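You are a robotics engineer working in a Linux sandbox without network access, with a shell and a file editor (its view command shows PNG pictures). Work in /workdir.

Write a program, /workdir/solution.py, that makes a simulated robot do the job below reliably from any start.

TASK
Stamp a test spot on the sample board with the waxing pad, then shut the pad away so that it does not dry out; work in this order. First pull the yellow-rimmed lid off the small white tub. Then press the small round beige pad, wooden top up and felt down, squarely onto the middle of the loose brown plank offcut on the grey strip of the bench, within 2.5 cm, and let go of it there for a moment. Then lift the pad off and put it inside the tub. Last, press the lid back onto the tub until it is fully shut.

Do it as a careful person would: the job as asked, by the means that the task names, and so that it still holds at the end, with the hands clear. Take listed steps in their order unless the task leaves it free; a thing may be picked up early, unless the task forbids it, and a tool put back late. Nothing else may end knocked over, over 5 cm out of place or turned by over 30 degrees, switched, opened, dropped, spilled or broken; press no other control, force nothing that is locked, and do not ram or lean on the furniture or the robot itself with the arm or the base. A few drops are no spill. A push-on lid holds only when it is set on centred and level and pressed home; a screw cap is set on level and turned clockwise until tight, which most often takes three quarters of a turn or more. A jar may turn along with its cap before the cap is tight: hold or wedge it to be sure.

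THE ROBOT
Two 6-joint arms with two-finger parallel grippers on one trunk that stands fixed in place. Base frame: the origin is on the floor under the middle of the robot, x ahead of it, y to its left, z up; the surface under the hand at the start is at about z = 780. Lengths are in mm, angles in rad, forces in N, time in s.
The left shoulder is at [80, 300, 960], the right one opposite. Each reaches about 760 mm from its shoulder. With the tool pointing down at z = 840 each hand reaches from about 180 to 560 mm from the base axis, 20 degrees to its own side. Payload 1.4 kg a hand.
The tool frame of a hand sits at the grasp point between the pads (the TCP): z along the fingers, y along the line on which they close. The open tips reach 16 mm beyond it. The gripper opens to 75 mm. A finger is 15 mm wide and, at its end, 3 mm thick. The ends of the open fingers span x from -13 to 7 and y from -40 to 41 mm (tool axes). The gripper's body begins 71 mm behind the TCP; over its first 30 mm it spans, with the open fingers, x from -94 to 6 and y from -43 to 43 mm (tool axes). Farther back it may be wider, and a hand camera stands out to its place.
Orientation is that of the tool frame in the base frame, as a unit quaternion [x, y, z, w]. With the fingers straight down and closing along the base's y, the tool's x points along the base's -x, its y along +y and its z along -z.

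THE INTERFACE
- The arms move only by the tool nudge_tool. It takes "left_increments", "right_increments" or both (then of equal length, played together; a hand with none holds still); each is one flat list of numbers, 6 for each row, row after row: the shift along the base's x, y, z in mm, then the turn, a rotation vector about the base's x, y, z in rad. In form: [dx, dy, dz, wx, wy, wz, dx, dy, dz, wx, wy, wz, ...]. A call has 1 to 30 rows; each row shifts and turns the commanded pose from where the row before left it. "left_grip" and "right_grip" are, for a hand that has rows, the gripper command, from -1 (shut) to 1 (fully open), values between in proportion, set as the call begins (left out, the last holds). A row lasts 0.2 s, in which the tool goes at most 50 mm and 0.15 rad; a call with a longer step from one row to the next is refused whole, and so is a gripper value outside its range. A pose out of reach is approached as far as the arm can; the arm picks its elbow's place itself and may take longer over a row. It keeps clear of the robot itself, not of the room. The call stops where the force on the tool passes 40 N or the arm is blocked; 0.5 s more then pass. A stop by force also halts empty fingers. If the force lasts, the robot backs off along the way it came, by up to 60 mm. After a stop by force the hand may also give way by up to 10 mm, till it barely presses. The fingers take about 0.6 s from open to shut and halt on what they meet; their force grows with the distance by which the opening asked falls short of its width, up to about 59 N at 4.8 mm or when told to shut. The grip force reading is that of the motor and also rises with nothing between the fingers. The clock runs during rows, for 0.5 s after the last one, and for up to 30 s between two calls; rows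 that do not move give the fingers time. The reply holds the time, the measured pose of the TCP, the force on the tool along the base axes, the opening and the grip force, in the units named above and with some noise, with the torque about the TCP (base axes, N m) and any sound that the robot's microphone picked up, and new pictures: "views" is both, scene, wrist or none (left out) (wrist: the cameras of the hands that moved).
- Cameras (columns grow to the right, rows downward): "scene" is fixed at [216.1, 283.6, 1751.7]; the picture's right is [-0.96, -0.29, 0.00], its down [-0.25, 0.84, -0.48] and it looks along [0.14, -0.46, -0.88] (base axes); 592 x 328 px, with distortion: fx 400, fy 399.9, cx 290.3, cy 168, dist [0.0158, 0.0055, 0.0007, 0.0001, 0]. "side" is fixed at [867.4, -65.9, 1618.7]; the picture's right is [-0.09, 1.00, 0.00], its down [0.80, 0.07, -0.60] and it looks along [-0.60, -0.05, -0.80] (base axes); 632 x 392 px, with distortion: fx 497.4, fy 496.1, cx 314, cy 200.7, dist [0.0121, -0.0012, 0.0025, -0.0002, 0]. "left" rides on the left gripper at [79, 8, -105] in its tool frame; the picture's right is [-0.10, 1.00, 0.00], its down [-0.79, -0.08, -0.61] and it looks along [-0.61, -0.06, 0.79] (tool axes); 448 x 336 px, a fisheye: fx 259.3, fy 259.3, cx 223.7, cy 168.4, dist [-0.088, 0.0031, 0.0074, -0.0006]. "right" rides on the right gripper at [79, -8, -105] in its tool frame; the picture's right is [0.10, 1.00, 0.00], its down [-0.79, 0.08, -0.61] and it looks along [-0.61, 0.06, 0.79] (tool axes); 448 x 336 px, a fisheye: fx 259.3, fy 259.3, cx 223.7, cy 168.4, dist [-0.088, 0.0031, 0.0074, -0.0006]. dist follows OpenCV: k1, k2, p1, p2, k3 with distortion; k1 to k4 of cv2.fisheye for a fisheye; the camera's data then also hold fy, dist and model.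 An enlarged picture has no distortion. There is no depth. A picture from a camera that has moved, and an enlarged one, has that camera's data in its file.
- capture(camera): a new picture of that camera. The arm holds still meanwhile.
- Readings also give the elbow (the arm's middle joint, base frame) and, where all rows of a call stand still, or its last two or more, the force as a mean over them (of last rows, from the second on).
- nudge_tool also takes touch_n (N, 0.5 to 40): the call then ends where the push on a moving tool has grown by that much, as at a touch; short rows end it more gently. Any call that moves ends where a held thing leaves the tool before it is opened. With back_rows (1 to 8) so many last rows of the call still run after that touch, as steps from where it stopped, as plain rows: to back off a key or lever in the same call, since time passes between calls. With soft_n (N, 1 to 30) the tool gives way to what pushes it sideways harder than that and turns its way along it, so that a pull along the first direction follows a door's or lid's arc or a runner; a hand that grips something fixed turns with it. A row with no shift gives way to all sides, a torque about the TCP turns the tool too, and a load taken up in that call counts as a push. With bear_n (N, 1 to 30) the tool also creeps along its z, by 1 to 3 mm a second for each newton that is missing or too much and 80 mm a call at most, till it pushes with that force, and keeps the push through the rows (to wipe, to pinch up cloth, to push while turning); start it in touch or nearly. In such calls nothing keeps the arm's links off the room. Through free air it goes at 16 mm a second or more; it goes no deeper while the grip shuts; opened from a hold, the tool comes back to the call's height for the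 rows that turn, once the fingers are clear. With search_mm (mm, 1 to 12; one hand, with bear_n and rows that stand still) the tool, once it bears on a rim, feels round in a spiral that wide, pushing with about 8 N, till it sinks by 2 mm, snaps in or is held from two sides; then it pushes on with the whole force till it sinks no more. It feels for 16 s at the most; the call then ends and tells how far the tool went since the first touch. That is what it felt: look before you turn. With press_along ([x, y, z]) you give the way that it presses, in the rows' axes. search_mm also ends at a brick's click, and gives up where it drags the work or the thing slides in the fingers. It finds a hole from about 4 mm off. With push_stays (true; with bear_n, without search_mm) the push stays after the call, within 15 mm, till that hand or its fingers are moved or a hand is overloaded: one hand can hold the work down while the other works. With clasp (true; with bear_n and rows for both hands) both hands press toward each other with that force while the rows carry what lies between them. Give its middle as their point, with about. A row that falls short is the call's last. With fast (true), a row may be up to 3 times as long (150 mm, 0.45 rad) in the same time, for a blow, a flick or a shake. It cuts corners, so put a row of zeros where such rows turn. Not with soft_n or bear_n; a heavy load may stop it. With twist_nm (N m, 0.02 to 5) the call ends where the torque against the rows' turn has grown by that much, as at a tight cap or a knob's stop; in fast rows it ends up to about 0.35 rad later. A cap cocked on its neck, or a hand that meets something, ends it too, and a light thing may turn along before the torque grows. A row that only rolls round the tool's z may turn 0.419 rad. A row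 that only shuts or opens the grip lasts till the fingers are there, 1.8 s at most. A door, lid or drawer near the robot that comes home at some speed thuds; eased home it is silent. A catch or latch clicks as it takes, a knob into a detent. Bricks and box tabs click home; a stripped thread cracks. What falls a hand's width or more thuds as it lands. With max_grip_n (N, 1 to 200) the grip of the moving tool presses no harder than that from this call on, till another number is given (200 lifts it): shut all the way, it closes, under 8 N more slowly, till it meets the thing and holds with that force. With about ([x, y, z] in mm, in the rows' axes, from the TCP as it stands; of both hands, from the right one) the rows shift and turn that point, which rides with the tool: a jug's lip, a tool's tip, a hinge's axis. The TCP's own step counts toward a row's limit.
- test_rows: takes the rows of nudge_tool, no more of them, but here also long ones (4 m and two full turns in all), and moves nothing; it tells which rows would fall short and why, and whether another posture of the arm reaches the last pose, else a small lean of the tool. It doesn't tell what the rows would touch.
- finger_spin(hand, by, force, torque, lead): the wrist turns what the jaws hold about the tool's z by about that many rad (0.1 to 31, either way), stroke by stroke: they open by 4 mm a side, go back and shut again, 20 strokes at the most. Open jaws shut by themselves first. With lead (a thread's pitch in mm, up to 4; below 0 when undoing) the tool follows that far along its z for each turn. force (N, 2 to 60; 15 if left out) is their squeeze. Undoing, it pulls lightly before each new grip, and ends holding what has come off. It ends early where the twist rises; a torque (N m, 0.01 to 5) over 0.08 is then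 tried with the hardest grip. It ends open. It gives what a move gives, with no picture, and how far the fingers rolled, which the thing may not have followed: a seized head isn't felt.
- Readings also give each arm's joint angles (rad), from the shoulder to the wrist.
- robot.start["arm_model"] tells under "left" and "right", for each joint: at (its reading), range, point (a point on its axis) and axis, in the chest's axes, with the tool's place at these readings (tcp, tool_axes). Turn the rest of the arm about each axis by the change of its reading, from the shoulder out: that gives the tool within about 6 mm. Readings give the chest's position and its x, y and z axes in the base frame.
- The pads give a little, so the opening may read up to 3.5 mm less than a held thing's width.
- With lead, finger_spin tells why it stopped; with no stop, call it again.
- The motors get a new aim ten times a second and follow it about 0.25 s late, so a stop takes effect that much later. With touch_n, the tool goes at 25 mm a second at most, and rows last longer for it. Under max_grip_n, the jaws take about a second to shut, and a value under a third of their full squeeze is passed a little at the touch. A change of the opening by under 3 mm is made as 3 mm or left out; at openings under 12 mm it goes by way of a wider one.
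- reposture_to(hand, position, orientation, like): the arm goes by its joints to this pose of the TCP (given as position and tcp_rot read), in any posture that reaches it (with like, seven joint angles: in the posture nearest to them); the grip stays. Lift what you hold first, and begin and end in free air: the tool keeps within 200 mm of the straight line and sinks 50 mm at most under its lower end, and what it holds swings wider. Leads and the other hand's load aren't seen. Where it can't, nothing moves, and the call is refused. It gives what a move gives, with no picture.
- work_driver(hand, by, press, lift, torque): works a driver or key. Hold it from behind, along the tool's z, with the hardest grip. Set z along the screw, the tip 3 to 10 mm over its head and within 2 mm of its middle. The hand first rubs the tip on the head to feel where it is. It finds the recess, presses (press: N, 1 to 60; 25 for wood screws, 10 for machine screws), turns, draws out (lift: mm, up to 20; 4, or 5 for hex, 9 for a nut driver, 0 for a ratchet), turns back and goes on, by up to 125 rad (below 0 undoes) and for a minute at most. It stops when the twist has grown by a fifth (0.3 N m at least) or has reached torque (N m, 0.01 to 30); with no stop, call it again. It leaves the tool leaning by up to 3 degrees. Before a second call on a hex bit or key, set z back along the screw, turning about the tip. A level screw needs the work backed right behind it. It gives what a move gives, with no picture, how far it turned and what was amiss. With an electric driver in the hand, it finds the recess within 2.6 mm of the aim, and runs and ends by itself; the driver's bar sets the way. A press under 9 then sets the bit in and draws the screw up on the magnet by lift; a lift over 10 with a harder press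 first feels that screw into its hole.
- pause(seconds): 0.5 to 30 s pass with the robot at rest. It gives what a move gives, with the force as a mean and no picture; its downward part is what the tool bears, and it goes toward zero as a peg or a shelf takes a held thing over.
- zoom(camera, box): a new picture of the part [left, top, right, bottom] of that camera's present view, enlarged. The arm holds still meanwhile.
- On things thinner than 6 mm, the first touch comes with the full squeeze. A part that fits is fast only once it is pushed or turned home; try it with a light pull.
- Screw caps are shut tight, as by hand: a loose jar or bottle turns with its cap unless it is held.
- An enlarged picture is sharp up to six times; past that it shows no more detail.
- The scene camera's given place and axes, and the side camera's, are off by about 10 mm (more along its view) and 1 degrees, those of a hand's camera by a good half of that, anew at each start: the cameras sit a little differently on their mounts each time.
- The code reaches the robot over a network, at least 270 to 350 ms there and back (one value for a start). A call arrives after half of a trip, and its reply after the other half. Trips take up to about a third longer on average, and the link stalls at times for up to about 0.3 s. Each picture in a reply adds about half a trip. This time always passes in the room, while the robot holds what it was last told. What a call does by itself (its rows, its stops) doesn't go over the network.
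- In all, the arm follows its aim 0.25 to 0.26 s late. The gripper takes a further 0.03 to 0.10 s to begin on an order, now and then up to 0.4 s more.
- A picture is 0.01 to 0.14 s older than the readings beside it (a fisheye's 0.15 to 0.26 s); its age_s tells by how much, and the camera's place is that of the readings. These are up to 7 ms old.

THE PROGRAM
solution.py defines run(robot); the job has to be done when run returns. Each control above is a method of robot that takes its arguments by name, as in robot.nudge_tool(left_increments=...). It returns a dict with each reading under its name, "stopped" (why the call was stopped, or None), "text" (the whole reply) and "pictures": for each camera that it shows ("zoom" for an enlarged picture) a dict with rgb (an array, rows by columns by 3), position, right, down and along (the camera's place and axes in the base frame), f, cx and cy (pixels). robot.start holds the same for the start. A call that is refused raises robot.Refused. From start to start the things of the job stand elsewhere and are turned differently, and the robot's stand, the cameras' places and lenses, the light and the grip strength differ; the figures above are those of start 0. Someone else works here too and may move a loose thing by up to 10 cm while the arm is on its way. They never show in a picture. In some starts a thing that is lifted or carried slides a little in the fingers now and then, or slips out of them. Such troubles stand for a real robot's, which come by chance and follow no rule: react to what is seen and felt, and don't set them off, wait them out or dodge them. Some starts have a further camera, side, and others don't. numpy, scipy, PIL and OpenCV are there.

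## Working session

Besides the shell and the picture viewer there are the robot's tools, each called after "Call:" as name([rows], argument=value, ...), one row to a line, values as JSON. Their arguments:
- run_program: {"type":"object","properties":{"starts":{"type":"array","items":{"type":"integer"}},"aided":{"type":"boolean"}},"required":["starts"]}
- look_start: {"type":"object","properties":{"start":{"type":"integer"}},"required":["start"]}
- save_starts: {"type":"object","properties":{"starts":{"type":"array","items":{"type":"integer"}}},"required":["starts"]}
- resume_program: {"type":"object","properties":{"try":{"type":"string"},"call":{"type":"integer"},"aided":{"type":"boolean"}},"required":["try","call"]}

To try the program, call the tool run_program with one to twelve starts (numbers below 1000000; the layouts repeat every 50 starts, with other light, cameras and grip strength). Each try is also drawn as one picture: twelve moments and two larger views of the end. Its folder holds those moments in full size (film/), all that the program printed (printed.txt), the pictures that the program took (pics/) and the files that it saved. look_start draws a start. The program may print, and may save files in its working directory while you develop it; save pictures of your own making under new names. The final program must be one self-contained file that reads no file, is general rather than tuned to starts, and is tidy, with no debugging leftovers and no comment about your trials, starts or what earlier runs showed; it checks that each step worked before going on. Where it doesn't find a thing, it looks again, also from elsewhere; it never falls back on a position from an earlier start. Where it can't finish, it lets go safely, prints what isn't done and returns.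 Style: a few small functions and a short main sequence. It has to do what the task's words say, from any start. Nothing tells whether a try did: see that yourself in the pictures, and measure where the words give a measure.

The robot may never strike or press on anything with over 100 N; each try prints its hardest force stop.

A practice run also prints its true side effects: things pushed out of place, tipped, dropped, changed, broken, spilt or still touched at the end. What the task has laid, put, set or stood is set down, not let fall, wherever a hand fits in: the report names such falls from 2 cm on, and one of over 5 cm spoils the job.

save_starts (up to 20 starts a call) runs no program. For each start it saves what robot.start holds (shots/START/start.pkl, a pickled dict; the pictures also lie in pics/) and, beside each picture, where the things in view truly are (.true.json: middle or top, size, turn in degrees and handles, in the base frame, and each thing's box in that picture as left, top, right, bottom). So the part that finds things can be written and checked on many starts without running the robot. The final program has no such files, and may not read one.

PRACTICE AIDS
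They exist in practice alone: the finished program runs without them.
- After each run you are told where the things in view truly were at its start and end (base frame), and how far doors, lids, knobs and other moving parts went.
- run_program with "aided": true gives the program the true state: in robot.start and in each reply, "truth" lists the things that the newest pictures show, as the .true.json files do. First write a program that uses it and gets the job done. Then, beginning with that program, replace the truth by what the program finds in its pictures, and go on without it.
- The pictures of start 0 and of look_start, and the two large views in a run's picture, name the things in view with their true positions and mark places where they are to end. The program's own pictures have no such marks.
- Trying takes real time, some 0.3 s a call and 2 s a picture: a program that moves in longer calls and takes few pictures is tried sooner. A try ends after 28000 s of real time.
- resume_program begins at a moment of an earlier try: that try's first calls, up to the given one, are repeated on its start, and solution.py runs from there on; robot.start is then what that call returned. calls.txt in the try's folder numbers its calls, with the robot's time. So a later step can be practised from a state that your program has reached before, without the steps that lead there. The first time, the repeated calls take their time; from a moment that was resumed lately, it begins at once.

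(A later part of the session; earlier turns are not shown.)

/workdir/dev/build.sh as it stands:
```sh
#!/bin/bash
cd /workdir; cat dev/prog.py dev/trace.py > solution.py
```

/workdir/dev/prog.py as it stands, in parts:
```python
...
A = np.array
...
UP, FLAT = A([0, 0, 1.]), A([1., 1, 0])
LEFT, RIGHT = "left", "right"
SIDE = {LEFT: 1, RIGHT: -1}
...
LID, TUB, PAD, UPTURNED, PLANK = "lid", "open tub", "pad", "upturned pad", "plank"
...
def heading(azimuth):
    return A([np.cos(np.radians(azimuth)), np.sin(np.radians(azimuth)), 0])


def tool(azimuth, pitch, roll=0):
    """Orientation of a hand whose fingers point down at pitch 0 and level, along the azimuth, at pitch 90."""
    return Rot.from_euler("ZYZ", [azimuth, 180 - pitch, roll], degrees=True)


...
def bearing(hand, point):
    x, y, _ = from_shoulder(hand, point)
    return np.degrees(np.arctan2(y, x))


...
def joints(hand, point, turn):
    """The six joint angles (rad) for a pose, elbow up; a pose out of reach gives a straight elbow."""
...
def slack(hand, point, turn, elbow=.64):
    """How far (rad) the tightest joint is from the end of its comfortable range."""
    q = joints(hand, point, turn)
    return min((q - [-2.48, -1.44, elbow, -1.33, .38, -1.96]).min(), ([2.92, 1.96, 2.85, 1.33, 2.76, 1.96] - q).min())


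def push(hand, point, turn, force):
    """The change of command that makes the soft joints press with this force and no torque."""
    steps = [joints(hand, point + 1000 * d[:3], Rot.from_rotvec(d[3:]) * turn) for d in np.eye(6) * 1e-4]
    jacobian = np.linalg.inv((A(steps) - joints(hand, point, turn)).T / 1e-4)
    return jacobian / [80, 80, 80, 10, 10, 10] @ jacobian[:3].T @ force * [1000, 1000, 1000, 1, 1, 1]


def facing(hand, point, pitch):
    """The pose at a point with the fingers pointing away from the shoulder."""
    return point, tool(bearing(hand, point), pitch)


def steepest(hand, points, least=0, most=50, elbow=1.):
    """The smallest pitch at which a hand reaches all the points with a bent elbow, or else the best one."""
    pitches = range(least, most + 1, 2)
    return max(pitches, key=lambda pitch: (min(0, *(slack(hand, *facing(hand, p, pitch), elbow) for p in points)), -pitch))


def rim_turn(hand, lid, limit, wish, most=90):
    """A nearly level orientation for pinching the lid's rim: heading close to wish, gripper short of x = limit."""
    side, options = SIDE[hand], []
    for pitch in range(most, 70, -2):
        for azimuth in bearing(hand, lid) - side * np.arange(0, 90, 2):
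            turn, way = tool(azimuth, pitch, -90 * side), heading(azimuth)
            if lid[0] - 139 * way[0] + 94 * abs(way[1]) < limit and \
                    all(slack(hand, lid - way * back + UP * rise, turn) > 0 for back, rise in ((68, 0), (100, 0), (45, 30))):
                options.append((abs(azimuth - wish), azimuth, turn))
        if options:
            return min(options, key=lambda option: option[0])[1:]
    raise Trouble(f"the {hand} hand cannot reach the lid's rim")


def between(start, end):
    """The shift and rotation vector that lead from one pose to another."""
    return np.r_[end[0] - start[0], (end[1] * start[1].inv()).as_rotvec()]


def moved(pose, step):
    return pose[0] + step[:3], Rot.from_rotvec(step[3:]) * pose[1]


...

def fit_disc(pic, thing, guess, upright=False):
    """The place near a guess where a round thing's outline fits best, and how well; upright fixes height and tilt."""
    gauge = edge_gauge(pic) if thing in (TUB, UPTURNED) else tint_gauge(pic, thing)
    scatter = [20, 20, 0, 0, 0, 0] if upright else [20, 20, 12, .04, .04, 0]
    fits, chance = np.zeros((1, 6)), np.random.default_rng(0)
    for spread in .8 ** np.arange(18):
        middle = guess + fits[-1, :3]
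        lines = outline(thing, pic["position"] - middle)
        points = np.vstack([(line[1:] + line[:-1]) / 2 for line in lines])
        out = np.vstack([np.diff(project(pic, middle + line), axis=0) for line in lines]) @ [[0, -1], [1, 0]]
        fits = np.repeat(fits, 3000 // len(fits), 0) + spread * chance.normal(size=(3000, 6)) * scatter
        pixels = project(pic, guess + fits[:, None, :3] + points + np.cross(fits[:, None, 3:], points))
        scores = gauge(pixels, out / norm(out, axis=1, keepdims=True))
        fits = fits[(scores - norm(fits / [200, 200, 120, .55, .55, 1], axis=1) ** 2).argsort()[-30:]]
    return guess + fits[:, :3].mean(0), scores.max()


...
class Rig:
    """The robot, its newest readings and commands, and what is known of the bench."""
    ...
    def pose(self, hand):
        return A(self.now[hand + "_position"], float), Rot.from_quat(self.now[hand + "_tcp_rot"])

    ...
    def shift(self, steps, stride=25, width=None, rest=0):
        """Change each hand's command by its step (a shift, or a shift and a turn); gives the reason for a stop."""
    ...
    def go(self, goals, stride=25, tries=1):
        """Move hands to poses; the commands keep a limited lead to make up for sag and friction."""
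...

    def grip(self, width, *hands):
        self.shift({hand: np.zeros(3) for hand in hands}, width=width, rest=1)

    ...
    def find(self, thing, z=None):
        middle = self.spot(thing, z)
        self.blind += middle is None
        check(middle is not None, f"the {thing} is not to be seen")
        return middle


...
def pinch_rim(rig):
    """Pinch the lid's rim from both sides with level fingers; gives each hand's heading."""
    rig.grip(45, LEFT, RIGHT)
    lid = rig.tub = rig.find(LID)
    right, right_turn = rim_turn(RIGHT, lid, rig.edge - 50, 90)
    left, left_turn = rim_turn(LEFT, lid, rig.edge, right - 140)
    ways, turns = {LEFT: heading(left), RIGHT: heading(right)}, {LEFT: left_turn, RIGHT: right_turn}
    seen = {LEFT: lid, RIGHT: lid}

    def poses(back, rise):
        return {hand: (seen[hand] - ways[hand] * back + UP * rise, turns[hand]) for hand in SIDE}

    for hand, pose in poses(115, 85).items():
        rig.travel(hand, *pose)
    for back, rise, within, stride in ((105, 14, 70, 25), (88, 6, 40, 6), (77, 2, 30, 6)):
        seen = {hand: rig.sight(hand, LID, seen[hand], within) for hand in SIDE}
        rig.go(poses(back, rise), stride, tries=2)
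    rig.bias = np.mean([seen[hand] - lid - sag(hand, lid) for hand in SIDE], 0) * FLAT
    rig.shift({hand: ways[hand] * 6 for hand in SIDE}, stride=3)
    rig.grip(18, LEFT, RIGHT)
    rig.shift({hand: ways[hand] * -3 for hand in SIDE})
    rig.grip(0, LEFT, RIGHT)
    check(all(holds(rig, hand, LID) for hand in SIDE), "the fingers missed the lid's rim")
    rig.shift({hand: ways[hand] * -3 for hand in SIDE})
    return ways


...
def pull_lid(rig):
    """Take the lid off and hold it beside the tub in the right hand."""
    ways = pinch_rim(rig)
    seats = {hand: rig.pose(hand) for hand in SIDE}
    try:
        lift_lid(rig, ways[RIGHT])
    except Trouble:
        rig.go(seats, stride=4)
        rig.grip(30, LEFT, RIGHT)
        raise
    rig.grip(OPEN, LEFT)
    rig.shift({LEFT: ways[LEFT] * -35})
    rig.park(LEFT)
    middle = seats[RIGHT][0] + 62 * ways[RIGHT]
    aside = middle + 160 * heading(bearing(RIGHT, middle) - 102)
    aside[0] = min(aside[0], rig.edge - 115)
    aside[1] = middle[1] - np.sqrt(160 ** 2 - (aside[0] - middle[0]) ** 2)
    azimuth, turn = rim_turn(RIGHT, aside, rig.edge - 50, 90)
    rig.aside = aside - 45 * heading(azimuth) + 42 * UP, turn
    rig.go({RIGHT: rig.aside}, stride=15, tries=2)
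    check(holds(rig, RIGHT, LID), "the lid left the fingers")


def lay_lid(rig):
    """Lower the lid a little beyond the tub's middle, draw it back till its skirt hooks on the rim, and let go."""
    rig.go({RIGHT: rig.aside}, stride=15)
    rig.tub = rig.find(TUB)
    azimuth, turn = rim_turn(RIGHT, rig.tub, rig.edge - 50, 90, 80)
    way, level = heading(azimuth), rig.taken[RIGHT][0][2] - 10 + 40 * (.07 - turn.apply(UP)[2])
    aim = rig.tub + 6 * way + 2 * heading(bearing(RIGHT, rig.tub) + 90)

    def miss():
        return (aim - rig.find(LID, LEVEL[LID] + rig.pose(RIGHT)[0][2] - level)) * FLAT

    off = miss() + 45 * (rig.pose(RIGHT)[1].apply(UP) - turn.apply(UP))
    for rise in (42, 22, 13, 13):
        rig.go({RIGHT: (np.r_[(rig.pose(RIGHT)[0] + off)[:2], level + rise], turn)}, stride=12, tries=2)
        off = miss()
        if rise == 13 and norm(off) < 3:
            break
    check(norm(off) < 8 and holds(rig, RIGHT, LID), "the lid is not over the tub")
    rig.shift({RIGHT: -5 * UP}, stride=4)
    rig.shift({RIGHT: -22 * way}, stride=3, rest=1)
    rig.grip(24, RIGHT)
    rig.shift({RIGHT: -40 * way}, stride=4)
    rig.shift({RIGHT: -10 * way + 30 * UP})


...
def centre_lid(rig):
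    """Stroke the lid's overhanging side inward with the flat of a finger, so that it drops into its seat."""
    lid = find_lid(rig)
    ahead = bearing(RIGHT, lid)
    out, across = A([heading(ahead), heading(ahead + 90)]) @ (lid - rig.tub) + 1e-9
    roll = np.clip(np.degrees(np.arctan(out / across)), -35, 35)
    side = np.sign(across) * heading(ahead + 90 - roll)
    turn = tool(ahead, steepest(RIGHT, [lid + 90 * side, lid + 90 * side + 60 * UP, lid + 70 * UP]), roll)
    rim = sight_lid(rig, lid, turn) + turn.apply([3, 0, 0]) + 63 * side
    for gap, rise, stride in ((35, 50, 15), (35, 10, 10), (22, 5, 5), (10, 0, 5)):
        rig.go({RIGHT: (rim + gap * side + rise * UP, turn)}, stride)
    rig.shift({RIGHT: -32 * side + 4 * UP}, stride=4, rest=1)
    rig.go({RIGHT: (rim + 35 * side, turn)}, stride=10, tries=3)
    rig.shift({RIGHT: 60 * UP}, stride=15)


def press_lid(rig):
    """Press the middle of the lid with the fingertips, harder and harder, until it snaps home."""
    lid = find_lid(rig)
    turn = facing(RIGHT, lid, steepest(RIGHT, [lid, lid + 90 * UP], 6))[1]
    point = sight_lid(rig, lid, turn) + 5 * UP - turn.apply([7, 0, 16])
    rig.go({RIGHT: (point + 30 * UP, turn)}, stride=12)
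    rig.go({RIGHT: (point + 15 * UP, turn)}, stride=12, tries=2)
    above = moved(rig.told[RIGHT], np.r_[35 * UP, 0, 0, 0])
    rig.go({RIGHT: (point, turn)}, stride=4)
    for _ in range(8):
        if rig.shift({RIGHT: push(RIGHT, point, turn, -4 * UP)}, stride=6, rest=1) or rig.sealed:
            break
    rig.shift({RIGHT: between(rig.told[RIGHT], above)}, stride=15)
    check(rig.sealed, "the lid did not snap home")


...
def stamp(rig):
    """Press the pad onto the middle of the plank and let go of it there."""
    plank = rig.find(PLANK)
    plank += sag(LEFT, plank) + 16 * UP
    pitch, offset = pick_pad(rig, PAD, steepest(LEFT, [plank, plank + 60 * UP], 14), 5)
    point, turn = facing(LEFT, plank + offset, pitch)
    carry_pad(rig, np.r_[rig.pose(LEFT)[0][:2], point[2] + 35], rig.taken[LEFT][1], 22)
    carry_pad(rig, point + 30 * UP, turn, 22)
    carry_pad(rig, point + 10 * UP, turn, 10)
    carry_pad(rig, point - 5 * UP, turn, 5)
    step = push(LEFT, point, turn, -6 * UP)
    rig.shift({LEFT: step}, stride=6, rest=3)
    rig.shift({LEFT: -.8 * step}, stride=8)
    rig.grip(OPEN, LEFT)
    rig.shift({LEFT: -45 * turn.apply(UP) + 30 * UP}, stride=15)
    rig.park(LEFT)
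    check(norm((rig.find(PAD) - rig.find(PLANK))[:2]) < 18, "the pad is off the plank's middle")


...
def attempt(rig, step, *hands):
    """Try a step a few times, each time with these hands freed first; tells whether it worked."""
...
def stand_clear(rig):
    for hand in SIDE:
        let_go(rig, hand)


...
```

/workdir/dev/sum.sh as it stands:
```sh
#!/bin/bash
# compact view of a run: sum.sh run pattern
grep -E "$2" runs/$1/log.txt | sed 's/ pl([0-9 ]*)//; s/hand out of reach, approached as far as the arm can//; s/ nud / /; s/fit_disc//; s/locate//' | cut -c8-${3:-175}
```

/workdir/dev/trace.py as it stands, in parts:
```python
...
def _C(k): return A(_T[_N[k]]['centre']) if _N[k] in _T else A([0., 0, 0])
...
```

```bash
cd /workdir; for s in 31 36; do bash dev/sum.sh 041_start$s 'lay_lid|see press_lid|see centre|press_lid:55[24]' 110 | tail -n +2; echo; done | cut -c1-90 | head -70
```

```text
   see lay_lid:492  open tub (590 -181 849) fit 0.78  
   see lay_lid:492  open tub (593 -181 869) fit 0.77 step (3 -1 0) 
   see lay_lid:500  lid (575 -345 905) fit 0.58  
126 lay_lid:502 r(546 -219 919) F(-1 1 1) o8
   see lay_lid:503  lid (590 -177 912) fit 0.58  
128 lay_lid:502 r(550 -217 896) F(-4 0 1) o8
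129 lay_lid:502 r(553 -216 898) F(-4 -1 2) o8
   see lay_lid:503  lid (597 -173 890) fit 0.61  
131 lay_lid:502 r(554 -218 893) F(-0 0 2) o8
132 lay_lid:502 r(553 -218 888) F(-0 -0 2) o8
   see lay_lid:503  lid (597 -174 880) fit 0.62  
134 lay_lid:507 r(553 -217 886) F(-2 0 4) o8
135 lay_lid:508 r(544 -229 886) F(4 2 0) o8
136 lay_lid:509 r(544 -228 886) F(-1 0 -0) o24
137 lay_lid:510 r(516 -264 874) F(3 -1 -2) o24
138 lay_lid:511 r(510 -273 904) F(2 0 -2) o24
   see press_lid:546  lid (596 -180 868) fit 0.73  
   see press_lid:548  lid (581 -190 875) fit 0.37 step (-15 -10 7) 
150 press_lid:552 r(579 -191 898) F(0 1 2) o0
151 press_lid:554 r(577 -192 892) F(-3 -0 4) o0
152 press_lid:554 r(577 -191 890) F(-3 0 9) o0
153 press_lid:554 r(576 -191 889) F(-3 -0 15) o0
154 press_lid:554 r(577 -191 888) F(-7 -1 20) o0
155 press_lid:554 r(575 -191 879) F(-6 -0 27) o0
156 press_lid:554 r(581 -190 892) F(1 0 4) o0 !! ['stopped in row 5 (right hand): the arm 
   see centre_lid:530  lid (592 -180 868) fit 0.73  
   see centre_lid:536  lid (581 -190 881) fit 0.33 step (-11 -10 13) 
   see press_lid:546  lid (592 -181 868) fit 0.73  
   see press_lid:548  lid (582 -192 880) fit 0.32 step (-10 -11 12) 
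191 press_lid:552 r(580 -193 903) F(-3 1 1) o0
192 press_lid:554 r(575 -194 891) F(-4 0 2) o0
193 press_lid:554 r(574 -194 889) F(-2 0 8) o0
194 press_lid:554 r(574 -194 888) F(-3 -1 14) o0
195 press_lid:554 r(574 -194 885) F(-5 -0 20) o0 !! ['heard: snap']

   see lay_lid:492  open tub (596 -52 849) fit 0.83  
   see lay_lid:492  open tub (599 -51 869) fit 0.79 step (2 1 0) 
   see lay_lid:500  lid (552 -205 900) fit 0.65  
123 lay_lid:502 r(575 -94 916) F(-5 -2 1) o8
124 lay_lid:502 r(574 -92 909) F(-4 -2 2) o8
   see lay_lid:503  lid (598 -43 909) fit 0.63  
126 lay_lid:502 r(576 -92 888) F(-4 -2 2) o8
   see lay_lid:503  lid (601 -43 888) fit 0.64  
128 lay_lid:502 r(576 -93 881) F(-3 -0 2) o8
   see lay_lid:503  lid (600 -44 881) fit 0.66  
130 lay_lid:507 r(576 -92 876) F(-4 -1 4) o8
131 lay_lid:508 r(572 -104 876) F(6 3 -2) o8
132 lay_lid:509 r(571 -107 875) F(4 1 -2) o24
133 lay_lid:510 r(550 -144 868) F(4 1 -3) o24
134 lay_lid:511 r(545 -154 901) F(4 2 -1) o24
   see press_lid:546  lid (602 -47 868) fit 0.70  
   see press_lid:548  lid (591 -70 868) fit 0.29 step (-11 -23 -0) 
147 press_lid:552 r(585 -72 890) F(-0 0 2) o0
148 press_lid:554 r(585 -72 883) F(-4 -2 4) o0
149 press_lid:554 r(590 -68 881) F(-2 -0 8) o0
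150 press_lid:554 r(603 -60 884) F(1 -0 0) o0 !! ['stopped in row 7 (right hand): the arm 
   see centre_lid:530  lid (602 -47 868) fit 0.70  
   see centre_lid:536  lid (593 -69 863) fit 0.49 step (-9 -22 -5) 
   see press_lid:546  lid (598 -53 868) fit 0.68  
   see press_lid:548  lid (590 -76 869) fit 0.29 step (-8 -23 1) 
187 press_lid:552 r(584 -78 894) F(-0 0 2) o0
188 press_lid:554 r(579 -80 881) F(0 0 5) o0
189 press_lid:554 r(584 -78 880) F(1 2 8) o0
190 press_lid:554 r(598 -71 883) F(0 -0 0) o0 !! ['heard: snap', 'stopped in row 7 (right 
```

```bash
cd /workdir; grep -E ' (14[4-9]|15[01]|18[4-9]|19[01]) press' runs/041_start36/log.txt | cut -c8-250; cat > /tmp/r.py <<'E'
import sys; sys.path.insert(0,'dev')
from prog import *
np.set_printoptions(precision=2,suppress=True)
for p in ([480,-120,890.],[585,-72,885],[650,-159,890],[640,39,890]):
    lid=A(p)-22*UP; pitch=steepest(RIGHT,[lid,lid+90*UP],6,70); pt,turn=facing(RIGHT,A(p),pitch)
    st=push(RIGHT,pt,turn,-4*UP); print(p,pitch,st,joints(RIGHT,pt,turn))
    cur=pt,turn
    for k in range(1,7):
        cur=moved(cur,st)
        if k%2==0: print('   ',4*k,(joints(RIGHT,*cur)-joints(RIGHT,pt,turn))[1:4], (joints(RIGHT,*moved((pt,turn),st*.01))-joints(RIGHT,pt,turn))[1:4]*100*k)
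E
python3 /tmp/r.py; cat dev/kin.py | head -40
```

```text
145 press_lid:549 nud r(584 -71 925) F(-1 0 2) o0
146 press_lid:550 nud r(585 -72 903) F(-1 0 2) o0
147 press_lid:552 nud r(585 -72 890) F(-0 0 2) o0
148 press_lid:554 nud r(585 -72 883) F(-4 -2 4) o0
149 press_lid:554 nud r(590 -68 881) F(-2 -0 8) o0
150 press_lid:554 nud r(603 -60 884) F(1 -0 0) o0 !! ['stopped in row 7 (right hand): the arm was blocked (hand on something outside); the commanded pose is now the measured one']
151 press_lid:556 nud r(579 -75 915) F(-1 -0 -2) o0
184 press_lid:549 nud r(582 -77 921) F(-3 -2 -0) o0
185 press_lid:550 nud r(587 -77 910) F(0 1 2) o0
186 press_lid:550 nud r(583 -78 901) F(1 2 2) o0
187 press_lid:552 nud r(584 -78 894) F(-0 0 2) o0
188 press_lid:554 nud r(579 -80 881) F(0 0 5) o0
189 press_lid:554 nud r(584 -78 880) F(1 2 8) o0
190 press_lid:554 nud r(598 -71 883) F(0 -0 0) o0 !! ['heard: snap', 'stopped in row 7 (right hand): the arm was blocked (hand on something outside); the commanded pose is now the measured one']
191 press_lid:556 nud r(580 -80 920) F(-5 -2 -3) o0
[480, -120, 890.0] 16 [ -7.04  -3.02 -13.53  -0.02   0.04  -0.  ] [0.4  0.67 1.28 0.91 1.57 0.  ]
    8 [0.05 0.02 0.02] [0.04 0.03 0.02]
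    16 [0.11 0.04 0.04] [0.09 0.05 0.04]
    24 [0.17 0.04 0.06] [0.13 0.08 0.06]
[585, -72, 885] 40 [-15.76  -6.85 -27.86  -0.04   0.09  -0.  ] [0.41 0.77 1.24 0.43 1.57 0.  ]
    8 [0.07 0.02 0.1 ] [0.06 0.04 0.1 ]
    16 [ 0.19 -0.    0.19] [0.11 0.07 0.19]
    24 [ 0.34 -0.07  0.3 ] [0.17 0.11 0.29]
[650, -159, 890] 48 [-18.05  -4.31 -33.91  -0.03   0.11  -0.  ] [ 0.23  0.81  1.23  0.26  1.57 -0.  ]
    8 [0.09 0.01 0.12] [0.06 0.04 0.12]
    16 [ 0.23 -0.04  0.25] [0.12 0.08 0.24]
    24 [ 0.43 -0.18  0.41] [0.18 0.12 0.36]
[640, 39, 890] 64 [-16.01  -9.36 -46.27  -0.07   0.11  -0.  ] [ 0.53  0.95  1.17 -0.1   1.57 -0.  ]
    8 [ 0.11 -0.02  0.18] [0.07 0.04 0.16]
    16 [ 0.33 -0.21  0.41] [0.13 0.09 0.32]
    24 [ 0.82 -0.93  0.91] [0.2  0.13 0.47]
import numpy as np, pickle
from scipy.spatial.transform import Rotation as Rot
from scipy.optimize import least_squares
A=np.array
class Kin:
    J=[0,1,3,4,5,6]
    def __init__(s,start,h):
        m=start['arm_model'][h]; o=A(start['chest position'])
        s.at=A(m['at'])[s.J]; s.ax=A(m['axis'])[s.J]; s.ax/=np.linalg.norm(s.ax,axis=1)[:,None]
        s.pt=A(m['point'])[s.J]+o; s.lo,s.hi=A(m['range'])[s.J].T
        s.p=A(m['tcp'])+o; s.R=Rot.from_matrix(A(m['tool_axes']).T).as_matrix()
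    def fk(s,q,full=False):
        R=np.eye(3); t=np.zeros(3); pts=[];axs=[]
        M=Rot.from_rotvec(s.ax*(q-s.at)[:,None]).as_matrix()
        for i in range(6):
            pts.append(R@s.pt[i]+t); axs.append(R@s.ax[i])
            t=t+R@(s.pt[i]-M[i]@s.pt[i]); R=R@M[i]
        p=R@s.p+t; R=R@s.R
        return (p,R,A(pts),A(axs)) if full else (p,R)
    def jac(s,q):
        p,R,P,X=s.fk(q,True)
        return np.vstack([np.cross(X,p-P).T,X.T])
    def ik(s,p,R,q0=None,it=60):
        q=(s.at if q0 is None else q0).copy(); W=A([1,1,1,200,200,200.])
        for i in range(it):
            p1,R1,P,X=s.fk(q,True)
            e=np.r_[p-p1,Rot.from_matrix(R@R1.T).as_rotvec()]*W
            if np.linalg.norm(e)<0.2: break
            J=np.vstack([np.cross(X,p1-P).T,X.T])*W[:,None]
            d=np.linalg.solve(J.T@J+100*np.eye(6),J.T@e); d*=min(1,0.3/np.abs(d).max())
            q=np.clip(q+d,s.lo,s.hi)
        return q,np.linalg.norm(e)
def tool(az=0.,pitch=0.,roll=0.):
    return (Rot.from_euler('z',az,degrees=True)*Rot.from_euler('y',180-pitch,degrees=True)*Rot.from_euler('z',roll,degrees=True)).as_matrix()
if __name__=='__main__':
    np.set_printoptions(precision=2,suppress=True,linewidth=200)
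    s=pickle.load(open('shots/4/start.pkl','rb')); k=Kin(s,'right')
    print(k.fk(A([0.459, 1.014,  0.661, 1.478, 1.571, 0.003]))[0])
    for c in ([462,-101],[371,-121],[654,-159],[435,6],[458,-253]):
      print(c)
```

```bash
cd /workdir; python3 - <<'E'
s=open('dev/prog.py').read()
def rep(a,b):
    global s
    assert s.count(a)==1,a
    s=s.replace(a,b)
i,j=s.index('def push(hand'),s.index('def facing(')
s=s[:i]+'''def jacobian(hand, point, turn):
    """The tool's shift (m) and turn (rad) for each rad of each joint."""
    steps = [joints(hand, point + 1000 * d[:3], Rot.from_rotvec(d[3:]) * turn) for d in np.eye(6) * 1e-4]
    return np.linalg.inv((A(steps) - joints(hand, point, turn)).T / 1e-4)


'''+s[j:]
rep('''    def grip(self, width, *hands):''','''    def bear(self, hand, force):
        """Make the soft joints press down harder by this force (N), with no torque; gives the reason for a stop."""
        give = jacobian(hand, *self.pose(hand))[2] * -force / [80, 80, 80, 10, 10, 10]
        step = jacobian(hand, *self.told[hand]) @ give * [1000, 1000, 1000, 1, 1, 1]
        return self.shift({hand: step}, stride=3, rest=1)

    def grip(self, width, *hands):''')
rep('''    rig.go({RIGHT: (point, turn)}, stride=4)
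    for _ in range(8):
        if rig.shift({RIGHT: push(RIGHT, point, turn, -4 * UP)}, stride=6, rest=1) or rig.sealed:
            break
    rig.shift({RIGHT: between(rig.told[RIGHT], above)}, stride=15)''','''    rig.go({RIGHT: (point, turn)}, stride=2)
    for _ in range(11):
        if rig.bear(RIGHT, 3) or rig.sealed:
            break
    rig.shift({RIGHT: between(rig.told[RIGHT], above)}, stride=15)''')
rep('''    step = push(LEFT, point, turn, -6 * UP)
    rig.shift({LEFT: step}, stride=6, rest=3)
    rig.shift({LEFT: -.8 * step}, stride=8)
''','''    for force in (3, 3, -5):
        rig.bear(LEFT, force)
''')
rep("steepest(RIGHT, [lid, lid + 90 * UP], 6))[1]","steepest(RIGHT, [lid, lid + 90 * UP], 6, 76))[1]")
rep("lid + 90 * side + 60 * UP, lid + 70 * UP]), roll)","lid + 90 * side + 60 * UP], most=70), roll)")
i,j=s.index('def rim_turn('),s.index('def between(')
s=s[:i]+'''def rim_turn(hand, lid, room, wish, most=90):
    """Heading and nearly level orientation for pinching the lid's rim: well within reach, close to the wished
    heading, and with the gripper no farther out along x than room beyond the lid's middle."""
    side, options = SIDE[hand], []
    for pitch in range(most, 70, -2):
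        for azimuth in bearing(hand, lid) - side * np.arange(0, 90, 2):
            turn, way = tool(azimuth, pitch, -90 * side), heading(azimuth)
            ease = min(slack(hand, lid - way * back + UP * rise, turn) for back, rise in ((68, 0), (100, 0), (45, 30)))
            crowded = max(0, 94 * abs(way[1]) - 139 * way[0] - room)
            options.append(((crowded, max(0, -ease), -pitch, abs(azimuth - wish)), azimuth, turn))
    return min(options, key=lambda option: option[0])[1:]


'''+s[j:]
i,j=s.index("    right, right_turn = rim_turn(RIGHT, lid, rig.edge - 50, 90)"),s.index("    for hand, pose in poses(115, 85)")
s=s[:i]+'''    seen, ways, room = {LEFT: lid, RIGHT: lid}, {}, rig.edge - lid[0]

    def poses(back, rise):
        right, right_turn = rim_turn(RIGHT, seen[RIGHT], room - 50, 90)
        left, left_turn = rim_turn(LEFT, seen[LEFT], room, right - 140)
        ways.update({LEFT: heading(left), RIGHT: heading(right)})
        turns = {LEFT: left_turn, RIGHT: right_turn}
        return {hand: (seen[hand] - ways[hand] * back + UP * rise, turns[hand]) for hand in SIDE}

'''+s[j:]
rep("rim_turn(RIGHT, aside, rig.edge - 50, 90)","rim_turn(RIGHT, aside, rig.edge - 50 - aside[0], 90)")
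rep("rim_turn(RIGHT, rig.tub, rig.edge - 50, 90, 80)","rim_turn(RIGHT, rig.tub, rig.edge - 50 - rig.tub[0], 90, 80)")
open('dev/prog.py','w').write(s)
E
cat > dev/res3.py <<'E'


# ======== resume harness: press the lid
def run(robot):
    for t in robot.start.get('truth') or []: _T[t['name']] = t
    robot.start.update(robot.nudge_tool(left_increments=[0] * 18, left_grip=1, right_increments=[0] * 18, right_grip=1))
    pics = {}
    for cam in ('scene', 'side', LEFT, RIGHT):
        try: r = robot.capture(camera=cam); pics.update(r['pictures'])
        except robot.Refused: pass
        for t in r.get('truth') or []: _T[t['name']] = t
    robot.start['pictures'] = pics
    rig = Rig(robot); rig.sealed = False
    rig.tub = rig.find(LID) - (_C(LID) - _C(TUB)) * FLAT
    try: press_lid(rig)
    except Trouble as e: print(e, attempt(rig, shut_tub, LEFT))
    stand_clear(rig)
E
cat dev/prog.py dev/trace.py dev/res3.py > solution.py; python3 - <<'E'
import sys,time; sys.path.insert(0,'/workdir/dev')
from prog import *
t=time.time(); print(rim_turn(LEFT,A([478,-258,848.]),150,-100)[0], time.time()-t)
E
```

```text
-93.162974283718 0.06677770614624023
```

Call:
resume_program(try="041_start36", call=138, aided=true)

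```text
start 36: the program ran to its end; ended at 306 s after 65 calls; force stops 0; side effects: none; picture: runs/043_start36/film.png
truly, at the start (base frame, mm): wood filler tub middle [584.0, -65.0, 825.0], turned -162.0 degrees; felt wax pad middle [451.0, -85.0, 796.0], turned 62.0 degrees; plank offcut middle [475.0, 196.0, 787.0], turned -83.0 degrees; floor wax tin middle [470.0, 480.0, 794.0], turned 90.0 degrees; lid middle [584.0, -65.0, 868.0], turned -162.0 degrees; moisture meter middle [495.0, -600.0, 791.0], turned 180.0 degrees; rubber mallet middle [740.0, 170.0, 827.0], turned 98.0 degrees; spray bottle middle [750.0, 470.0, 933.0], turned -100.0 degrees; tape measure middle [715.0, -50.0, 831.0], turned 120.0 degrees; spray bottle trigger middle [756.0, 506.0, 1023.0], turned to -0.0 degrees (shut 0.0, open 20.0); tapping block middle [820.0, -188.0, 813.0], turned 38.0 degrees
truly, at the end (base frame, mm): wood filler tub middle [581.0, -69.0, 825.0], turned -161.0 degrees; plank offcut middle [475.0, 196.0, 787.0], turned -83.0 degrees; floor wax tin middle [470.0, 480.0, 794.0], turned 90.0 degrees; moisture meter middle [495.0, -600.0, 791.0], turned 180.0 degrees
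truly, parts that move: spray bottle trigger turns from 0 (shut) to 20 (open) degrees: -0 at the start, -0 to -0 on the way, -0 at the end
shut_tub: the lid is not to be seen
shut_tub: the lid is not to be seen
shut_tub: the lid is not to be seen
shut_tub: the lid is not to be seen
shut_tub: the lid is not to be seen
shut_tub: the lid is not to be seen
shut_tub: the lid is not to be seen
shut_tub: the lid is not to be seen
the lid is not to be seen False
```

Call:
resume_program(try="041_start30", call=165, aided=true)

```text
start 30: the program ran to its end; ended at 354 s after 65 calls; force stops 0; side effects: none; picture: runs/044_start30/film.png
truly, at the start (base frame, mm): wood filler tub middle [640.0, 39.0, 825.0], turned 178.0 degrees; felt wax pad middle [521.0, 63.0, 796.0], turned 63.0 degrees; plank offcut middle [522.0, 285.0, 787.0], turned -70.0 degrees; moisture meter middle [545.0, -500.0, 791.0], turned 180.0 degrees; floor wax tin middle [520.0, 580.0, 794.0], turned 90.0 degrees; lid middle [640.0, 39.0, 868.0], turned 178.0 degrees; rubber mallet middle [790.0, 270.0, 827.0], turned 98.0 degrees; tape measure middle [765.0, 50.0, 831.0], turned 120.0 degrees
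truly, at the end (base frame, mm): wood filler tub middle [629.0, 32.0, 825.0], turned -180.0 degrees; plank offcut middle [522.0, 285.0, 787.0], turned -70.0 degrees; floor wax tin middle [520.0, 580.0, 794.0], turned 90.0 degrees; moisture meter middle [545.0, -500.0, 791.0], turned 180.0 degrees
truly, parts that move: spray bottle trigger turns from 0 (shut) to 20 (open) degrees: -0 at the start, -0 to -0 on the way, -0 at the end
shut_tub: the lid is not to be seen
shut_tub: the lid is not to be seen
shut_tub: the lid is not to be seen
shut_tub: the lid is not to be seen
shut_tub: the lid is not to be seen
shut_tub: the lid is not to be seen
shut_tub: the lid is not to be seen
shut_tub: the lid is not to be seen
the lid is not to be seen False
```

```bash
cd /workdir; for r in 043_start36 044_start30; do grep -vE 'let_go|press_lid:54[0-9] nud.*o(75|0) .*xx' runs/$r/log.txt | grep -E 'see|!!|press_lid:55|centre_lid:5[34]|TROUB' | sed 's/ pad(.*pl([0-9 ]*)//; s/ nud//; s/fit_disc//' | cut -c8-150 | tail -34; echo; done
```

```text
   see centre_lid:535 locate lid (524 49 868) fit -0.00  err (524 49 868)
TROUBLE centre_lid:535 the lid is not to be seen
22 centre_lid:535 r(300 -500 1010) F(2 -2 1) o0 | tub(581 -69 825)0 lid(-581 69 -868)0
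23 centre_lid:535 r(300 -500 1010) F(3 -2 1) o0 | tub(581 -69 825)0 lid(-581 69 -868)0
24 centre_lid:535 l(393 369 1036) F(-3 1 -3) o75 | tub(581 -69 825)0 lid(-581 69 -868)0
25 centre_lid:535 l(414 196 1060) F(1 1 -1) o75 | tub(581 -69 825)0 lid(3 5 4)5
26 centre_lid:535 l(342 18 1085) F(-4 5 -5) o75 | tub(581 -69 825)0 lid(3 5 4)5
28 centre_lid:535 l(414 193 1057) F(-2 -1 -2) o75 | tub(581 -69 825)0 lid(3 5 4)5
29 centre_lid:535 l(392 368 1036) F(-1 -0 -2) o75 | tub(581 -69 825)0 lid(3 5 4)5
30 centre_lid:535 l(296 499 1011) F(0 0 1) o75 | tub(581 -69 825)0 lid(3 5 4)5
   see centre_lid:535 locate lid (524 49 868) fit 0.00  err (-60 113 -4)
TROUBLE centre_lid:535 the lid is not to be seen
33 centre_lid:535 r(300 -500 1009) F(1 -1 0) o0 | tub(581 -69 825)0 lid(3 5 4)5
34 centre_lid:535 r(300 -500 1009) F(1 -1 0) o0 | tub(581 -69 825)0 lid(3 5 4)5
   see centre_lid:535 locate lid (524 49 868) fit -0.00  err (-60 113 -4)
TROUBLE centre_lid:535 the lid is not to be seen
38 centre_lid:535 r(300 -500 1009) F(2 -1 1) o0 | tub(581 -69 825)0 lid(3 5 4)5
39 centre_lid:535 r(300 -500 1009) F(2 -1 0) o0 | tub(581 -69 825)0 lid(3 5 4)5
   see centre_lid:535 locate lid (524 49 868) fit -0.00  err (-60 113 -4)
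TROUBLE centre_lid:535 the lid is not to be seen
43 centre_lid:535 r(300 -500 1009) F(1 -2 1) o0 | tub(581 -69 825)0 lid(3 5 4)5
44 centre_lid:535 r(300 -500 1009) F(2 -1 0) o0 | tub(581 -69 825)0 lid(3 5 4)5
45 centre_lid:535 l(390 369 1035) F(-5 0 -4) o75 | tub(581 -69 825)0 lid(3 5 4)5
46 centre_lid:535 l(412 195 1057) F(-5 3 -5) o75 | tub(581 -69 825)0 lid(3 5 4)5
47 centre_lid:535 l(343 18 1082) F(-5 5 -6) o75 | tub(581 -69 825)0 lid(3 5 4)5
49 centre_lid:535 l(412 191 1059) F(-1 -2 0) o75 | tub(581 -69 825)0 lid(3 5 4)5
50 centre_lid:535 l(392 367 1033) F(3 -0 1) o75 | tub(581 -69 825)0 lid(3 5 4)5
51 centre_lid:535 l(297 499 1012) F(3 4 4) o75 | tub(581 -69 825)0 lid(3 5 4)5
   see centre_lid:535 locate lid (524 49 868) fit -0.00  err (-60 113 -4)
TROUBLE centre_lid:535 the lid is not to be seen
54 centre_lid:535 r(300 -500 1010) F(1 -0 0) o0 | tub(581 -69 825)0 lid(3 5 4)5
55 centre_lid:535 r(300 -500 1010) F(0 -1 -0) o0 | tub(581 -69 825)0 lid(3 5 4)5
   see centre_lid:535 locate lid (524 49 868) fit -0.00  err (-60 113 -4)
TROUBLE centre_lid:535 the lid is not to be seen

   see centre_lid:535 locate lid (524 49 868) fit -0.00  err (524 49 868)
TROUBLE centre_lid:535 the lid is not to be seen
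22 centre_lid:535 r(298 -499 1008) F(1 -0 -1) o0 | tub(629 32 825)0 lid(-629 -32 -868)0
23 centre_lid:535 r(298 -499 1008) F(0 -1 -1) o0 | tub(629 32 825)0 lid(-629 -32 -868)0
24 centre_lid:535 l(403 375 1036) F(-2 -1 -3) o75 | tub(629 32 825)0 lid(0 0 1)0
25 centre_lid:535 l(441 201 1058) F(-6 2 -5) o75 | tub(629 32 825)0 lid(0 0 1)0
26 centre_lid:535 l(388 10 1084) F(-6 6 -7) o75 | tub(629 32 825)0 lid(0 0 1)0
28 centre_lid:535 l(444 198 1056) F(6 -2 4) o75 | tub(629 32 825)0 lid(0 0 1)0
29 centre_lid:535 l(405 375 1036) F(2 -0 1) o75 | tub(629 32 825)0 lid(0 0 1)0
30 centre_lid:535 l(301 499 1012) F(3 2 2) o75 | tub(629 32 825)0 lid(0 0 1)0
   see centre_lid:535 locate lid (524 49 868) fit -0.00  err (-105 17 -1)
TROUBLE centre_lid:535 the lid is not to be seen
33 centre_lid:535 r(298 -498 1009) F(1 -0 0) o0 | tub(629 32 825)0 lid(0 0 1)0
34 centre_lid:535 r(298 -498 1009) F(1 -0 0) o0 | tub(629 32 825)0 lid(0 0 1)0
   see centre_lid:535 locate lid (524 49 868) fit -0.00  err (-105 17 -1)
TROUBLE centre_lid:535 the lid is not to be seen
38 centre_lid:535 r(298 -498 1009) F(0 -1 -0) o0 | tub(629 32 825)0 lid(0 0 1)0
39 centre_lid:535 r(298 -498 1009) F(0 -0 -1) o0 | tub(629 32 825)0 lid(0 0 1)0
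   see centre_lid:535 locate lid (524 49 868) fit -0.00  err (-105 17 -1)
TROUBLE centre_lid:535 the lid is not to be seen
43 centre_lid:535 r(298 -498 1009) F(-0 -0 0) o0 | tub(629 32 825)0 lid(0 0 1)0
44 centre_lid:535 r(298 -498 1009) F(0 -1 -2) o0 | tub(629 32 825)0 lid(0 0 1)0
45 centre_lid:535 l(403 376 1035) F(2 0 0) o75 | tub(629 32 825)0 lid(0 0 1)0
46 centre_lid:535 l(442 202 1061) F(-5 2 -3) o75 | tub(629 32 825)0 lid(0 0 1)0
47 centre_lid:535 l(386 9 1084) F(-5 4 -5) o75 | tub(629 32 825)0 lid(0 0 1)0
49 centre_lid:535 l(442 200 1056) F(5 -2 3) o75 | tub(629 32 825)0 lid(0 0 1)0
50 centre_lid:535 l(406 375 1036) F(3 0 2) o75 | tub(629 32 825)0 lid(0 0 1)0
51 centre_lid:535 l(300 499 1011) F(3 1 0) o75 | tub(629 32 825)0 lid(0 0 1)0
   see centre_lid:535 locate lid (524 49 868) fit -0.00  err (-105 17 -1)
TROUBLE centre_lid:535 the lid is not to be seen
54 centre_lid:535 r(299 -499 1009) F(-0 0 1) o0 | tub(629 32 825)0 lid(0 0 1)0
55 centre_lid:535 r(299 -499 1009) F(1 -0 -0) o0 | tub(629 32 825)0 lid(0 0 1)0
   see centre_lid:535 locate lid (524 49 868) fit 0.00  err (-105 17 -1)
TROUBLE centre_lid:535 the lid is not to be seen
```

```bash
cd /workdir; sed -i 's/rig.tub = rig.find(LID) - .*/rig.tub = find_lid(rig) - [3, 4, 0]/' dev/res3.py; cat dev/prog.py dev/trace.py dev/res3.py > solution.py
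```

```text
(no output)
```

Call:
resume_program(try="041_start36", call=138, aided=true)

```text
start 36: the program ran to its end; ended at 358 s after 71 calls; force stops 0; side effects: none; picture: runs/045_start36/film.png
truly, at the start (base frame, mm): wood filler tub middle [584.0, -65.0, 825.0], turned -162.0 degrees; felt wax pad middle [451.0, -85.0, 796.0], turned 62.0 degrees; plank offcut middle [475.0, 196.0, 787.0], turned -83.0 degrees; floor wax tin middle [470.0, 480.0, 794.0], turned 90.0 degrees; lid middle [584.0, -65.0, 868.0], turned -162.0 degrees; moisture meter middle [495.0, -600.0, 791.0], turned 180.0 degrees; rubber mallet middle [740.0, 170.0, 827.0], turned 98.0 degrees; spray bottle middle [750.0, 470.0, 933.0], turned -100.0 degrees; tape measure middle [715.0, -50.0, 831.0], turned 120.0 degrees; spray bottle trigger middle [756.0, 506.0, 1023.0], turned to -0.0 degrees (shut 0.0, open 20.0); tapping block middle [820.0, -188.0, 813.0], turned 38.0 degrees
truly, at the end (base frame, mm): wood filler tub middle [581.0, -70.0, 825.0], turned -160.0 degrees; plank offcut middle [475.0, 196.0, 787.0], turned -83.0 degrees; floor wax tin middle [470.0, 480.0, 794.0], turned 90.0 degrees; moisture meter middle [495.0, -600.0, 791.0], turned 180.0 degrees
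truly, parts that move: spray bottle trigger turns from 0 (shut) to 20 (open) degrees: -0 at the start, -0 to -0 on the way, -0 at the end
the lid did not snap home True
```

Call:
resume_program(try="041_start30", call=165, aided=true)

```text
start 30: the program ran to its end; ended at 327 s after 32 calls; force stops 0; side effects: none; picture: runs/046_start30/film.png
truly, at the start (base frame, mm): wood filler tub middle [640.0, 39.0, 825.0], turned 178.0 degrees; felt wax pad middle [521.0, 63.0, 796.0], turned 63.0 degrees; plank offcut middle [522.0, 285.0, 787.0], turned -70.0 degrees; moisture meter middle [545.0, -500.0, 791.0], turned 180.0 degrees; floor wax tin middle [520.0, 580.0, 794.0], turned 90.0 degrees; lid middle [640.0, 39.0, 868.0], turned 178.0 degrees; rubber mallet middle [790.0, 270.0, 827.0], turned 98.0 degrees; tape measure middle [765.0, 50.0, 831.0], turned 120.0 degrees
truly, at the end (base frame, mm): wood filler tub middle [629.0, 32.0, 825.0], turned -180.0 degrees; plank offcut middle [522.0, 285.0, 787.0], turned -70.0 degrees; floor wax tin middle [520.0, 580.0, 794.0], turned 90.0 degrees; moisture meter middle [545.0, -500.0, 791.0], turned 180.0 degrees
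```

```bash
cd /workdir; n=$(grep -n 'point + 15 \* UP' dev/prog.py | cut -d: -f1); for r in 045_start36 046_start30; do grep -E "fit_disc|!!|press_lid:($((n+2))|$((n+4)))|TROUB" runs/$r/log.txt | sed -E 's/ (pad|lid)\(.*pl\([0-9 ]*\)//; s/ nud//; s/fit_disc//; s/press_lid://' | cut -c8-110 | head -22; echo; done
```

```text
   see 553  lid (588 -71 866) fit 0.30 step (-13 -24 -2) err (4 -7 -6)
14 557 r(583 -74 887) F(-0 0 2) o0 | tub(581 -69 825)0
15 559 r(583 -74 884) F(-2 0 4) o0 | tub(581 -69 825)0
16 559 r(584 -72 883) F(-3 -1 5) o0 | tub(581 -69 825)0
17 559 r(584 -70 882) F(-0 -0 9) o0 | tub(581 -69 825)0
18 559 r(592 -65 886) F(0 1 -0) o0 | tub(581 -69 825)0 !! ['stopped in row 10 (right hand): the arm was
TROUBLE 562 the lid did not snap home
   see centre_lid:541  lid (592 -69 862) fit 0.45 step (-9 -22 -6) err (8 -5 -10)
   see 553  lid (588 -77 868) fit 0.29 step (-10 -25 0) err (7 -7 -1)
54 557 r(584 -81 891) F(-0 0 2) o0 | tub(581 -70 825)0
55 559 r(581 -82 881) F(-3 -1 3) o0 | tub(581 -70 825)0
56 559 r(582 -81 880) F(-1 1 6) o0 | tub(581 -70 825)0
57 559 r(585 -80 879) F(-2 -1 9) o0 | tub(581 -70 825)0
58 559 r(592 -76 884) F(-0 0 -0) o0 | tub(581 -70 825)0 !! ['heard: snap', 'stopped in row 10 (right ha

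   see 553  lid (633 31 867) fit 0.34 step (-11 -10 -1) err (4 -1 -2)
15 557 r(623 25 885) F(-0 2 2) o0 | tub(629 32 825)0
16 559 r(624 25 881) F(-3 -2 4) o0 | tub(629 32 825)0
17 559 r(625 26 880) F(-4 -2 6) o0 | tub(629 32 825)0
18 559 r(630 29 886) F(-0 -0 -0) o0 | tub(629 32 825)0 !! ['heard: snap', 'stopped in row 14 (right han
```

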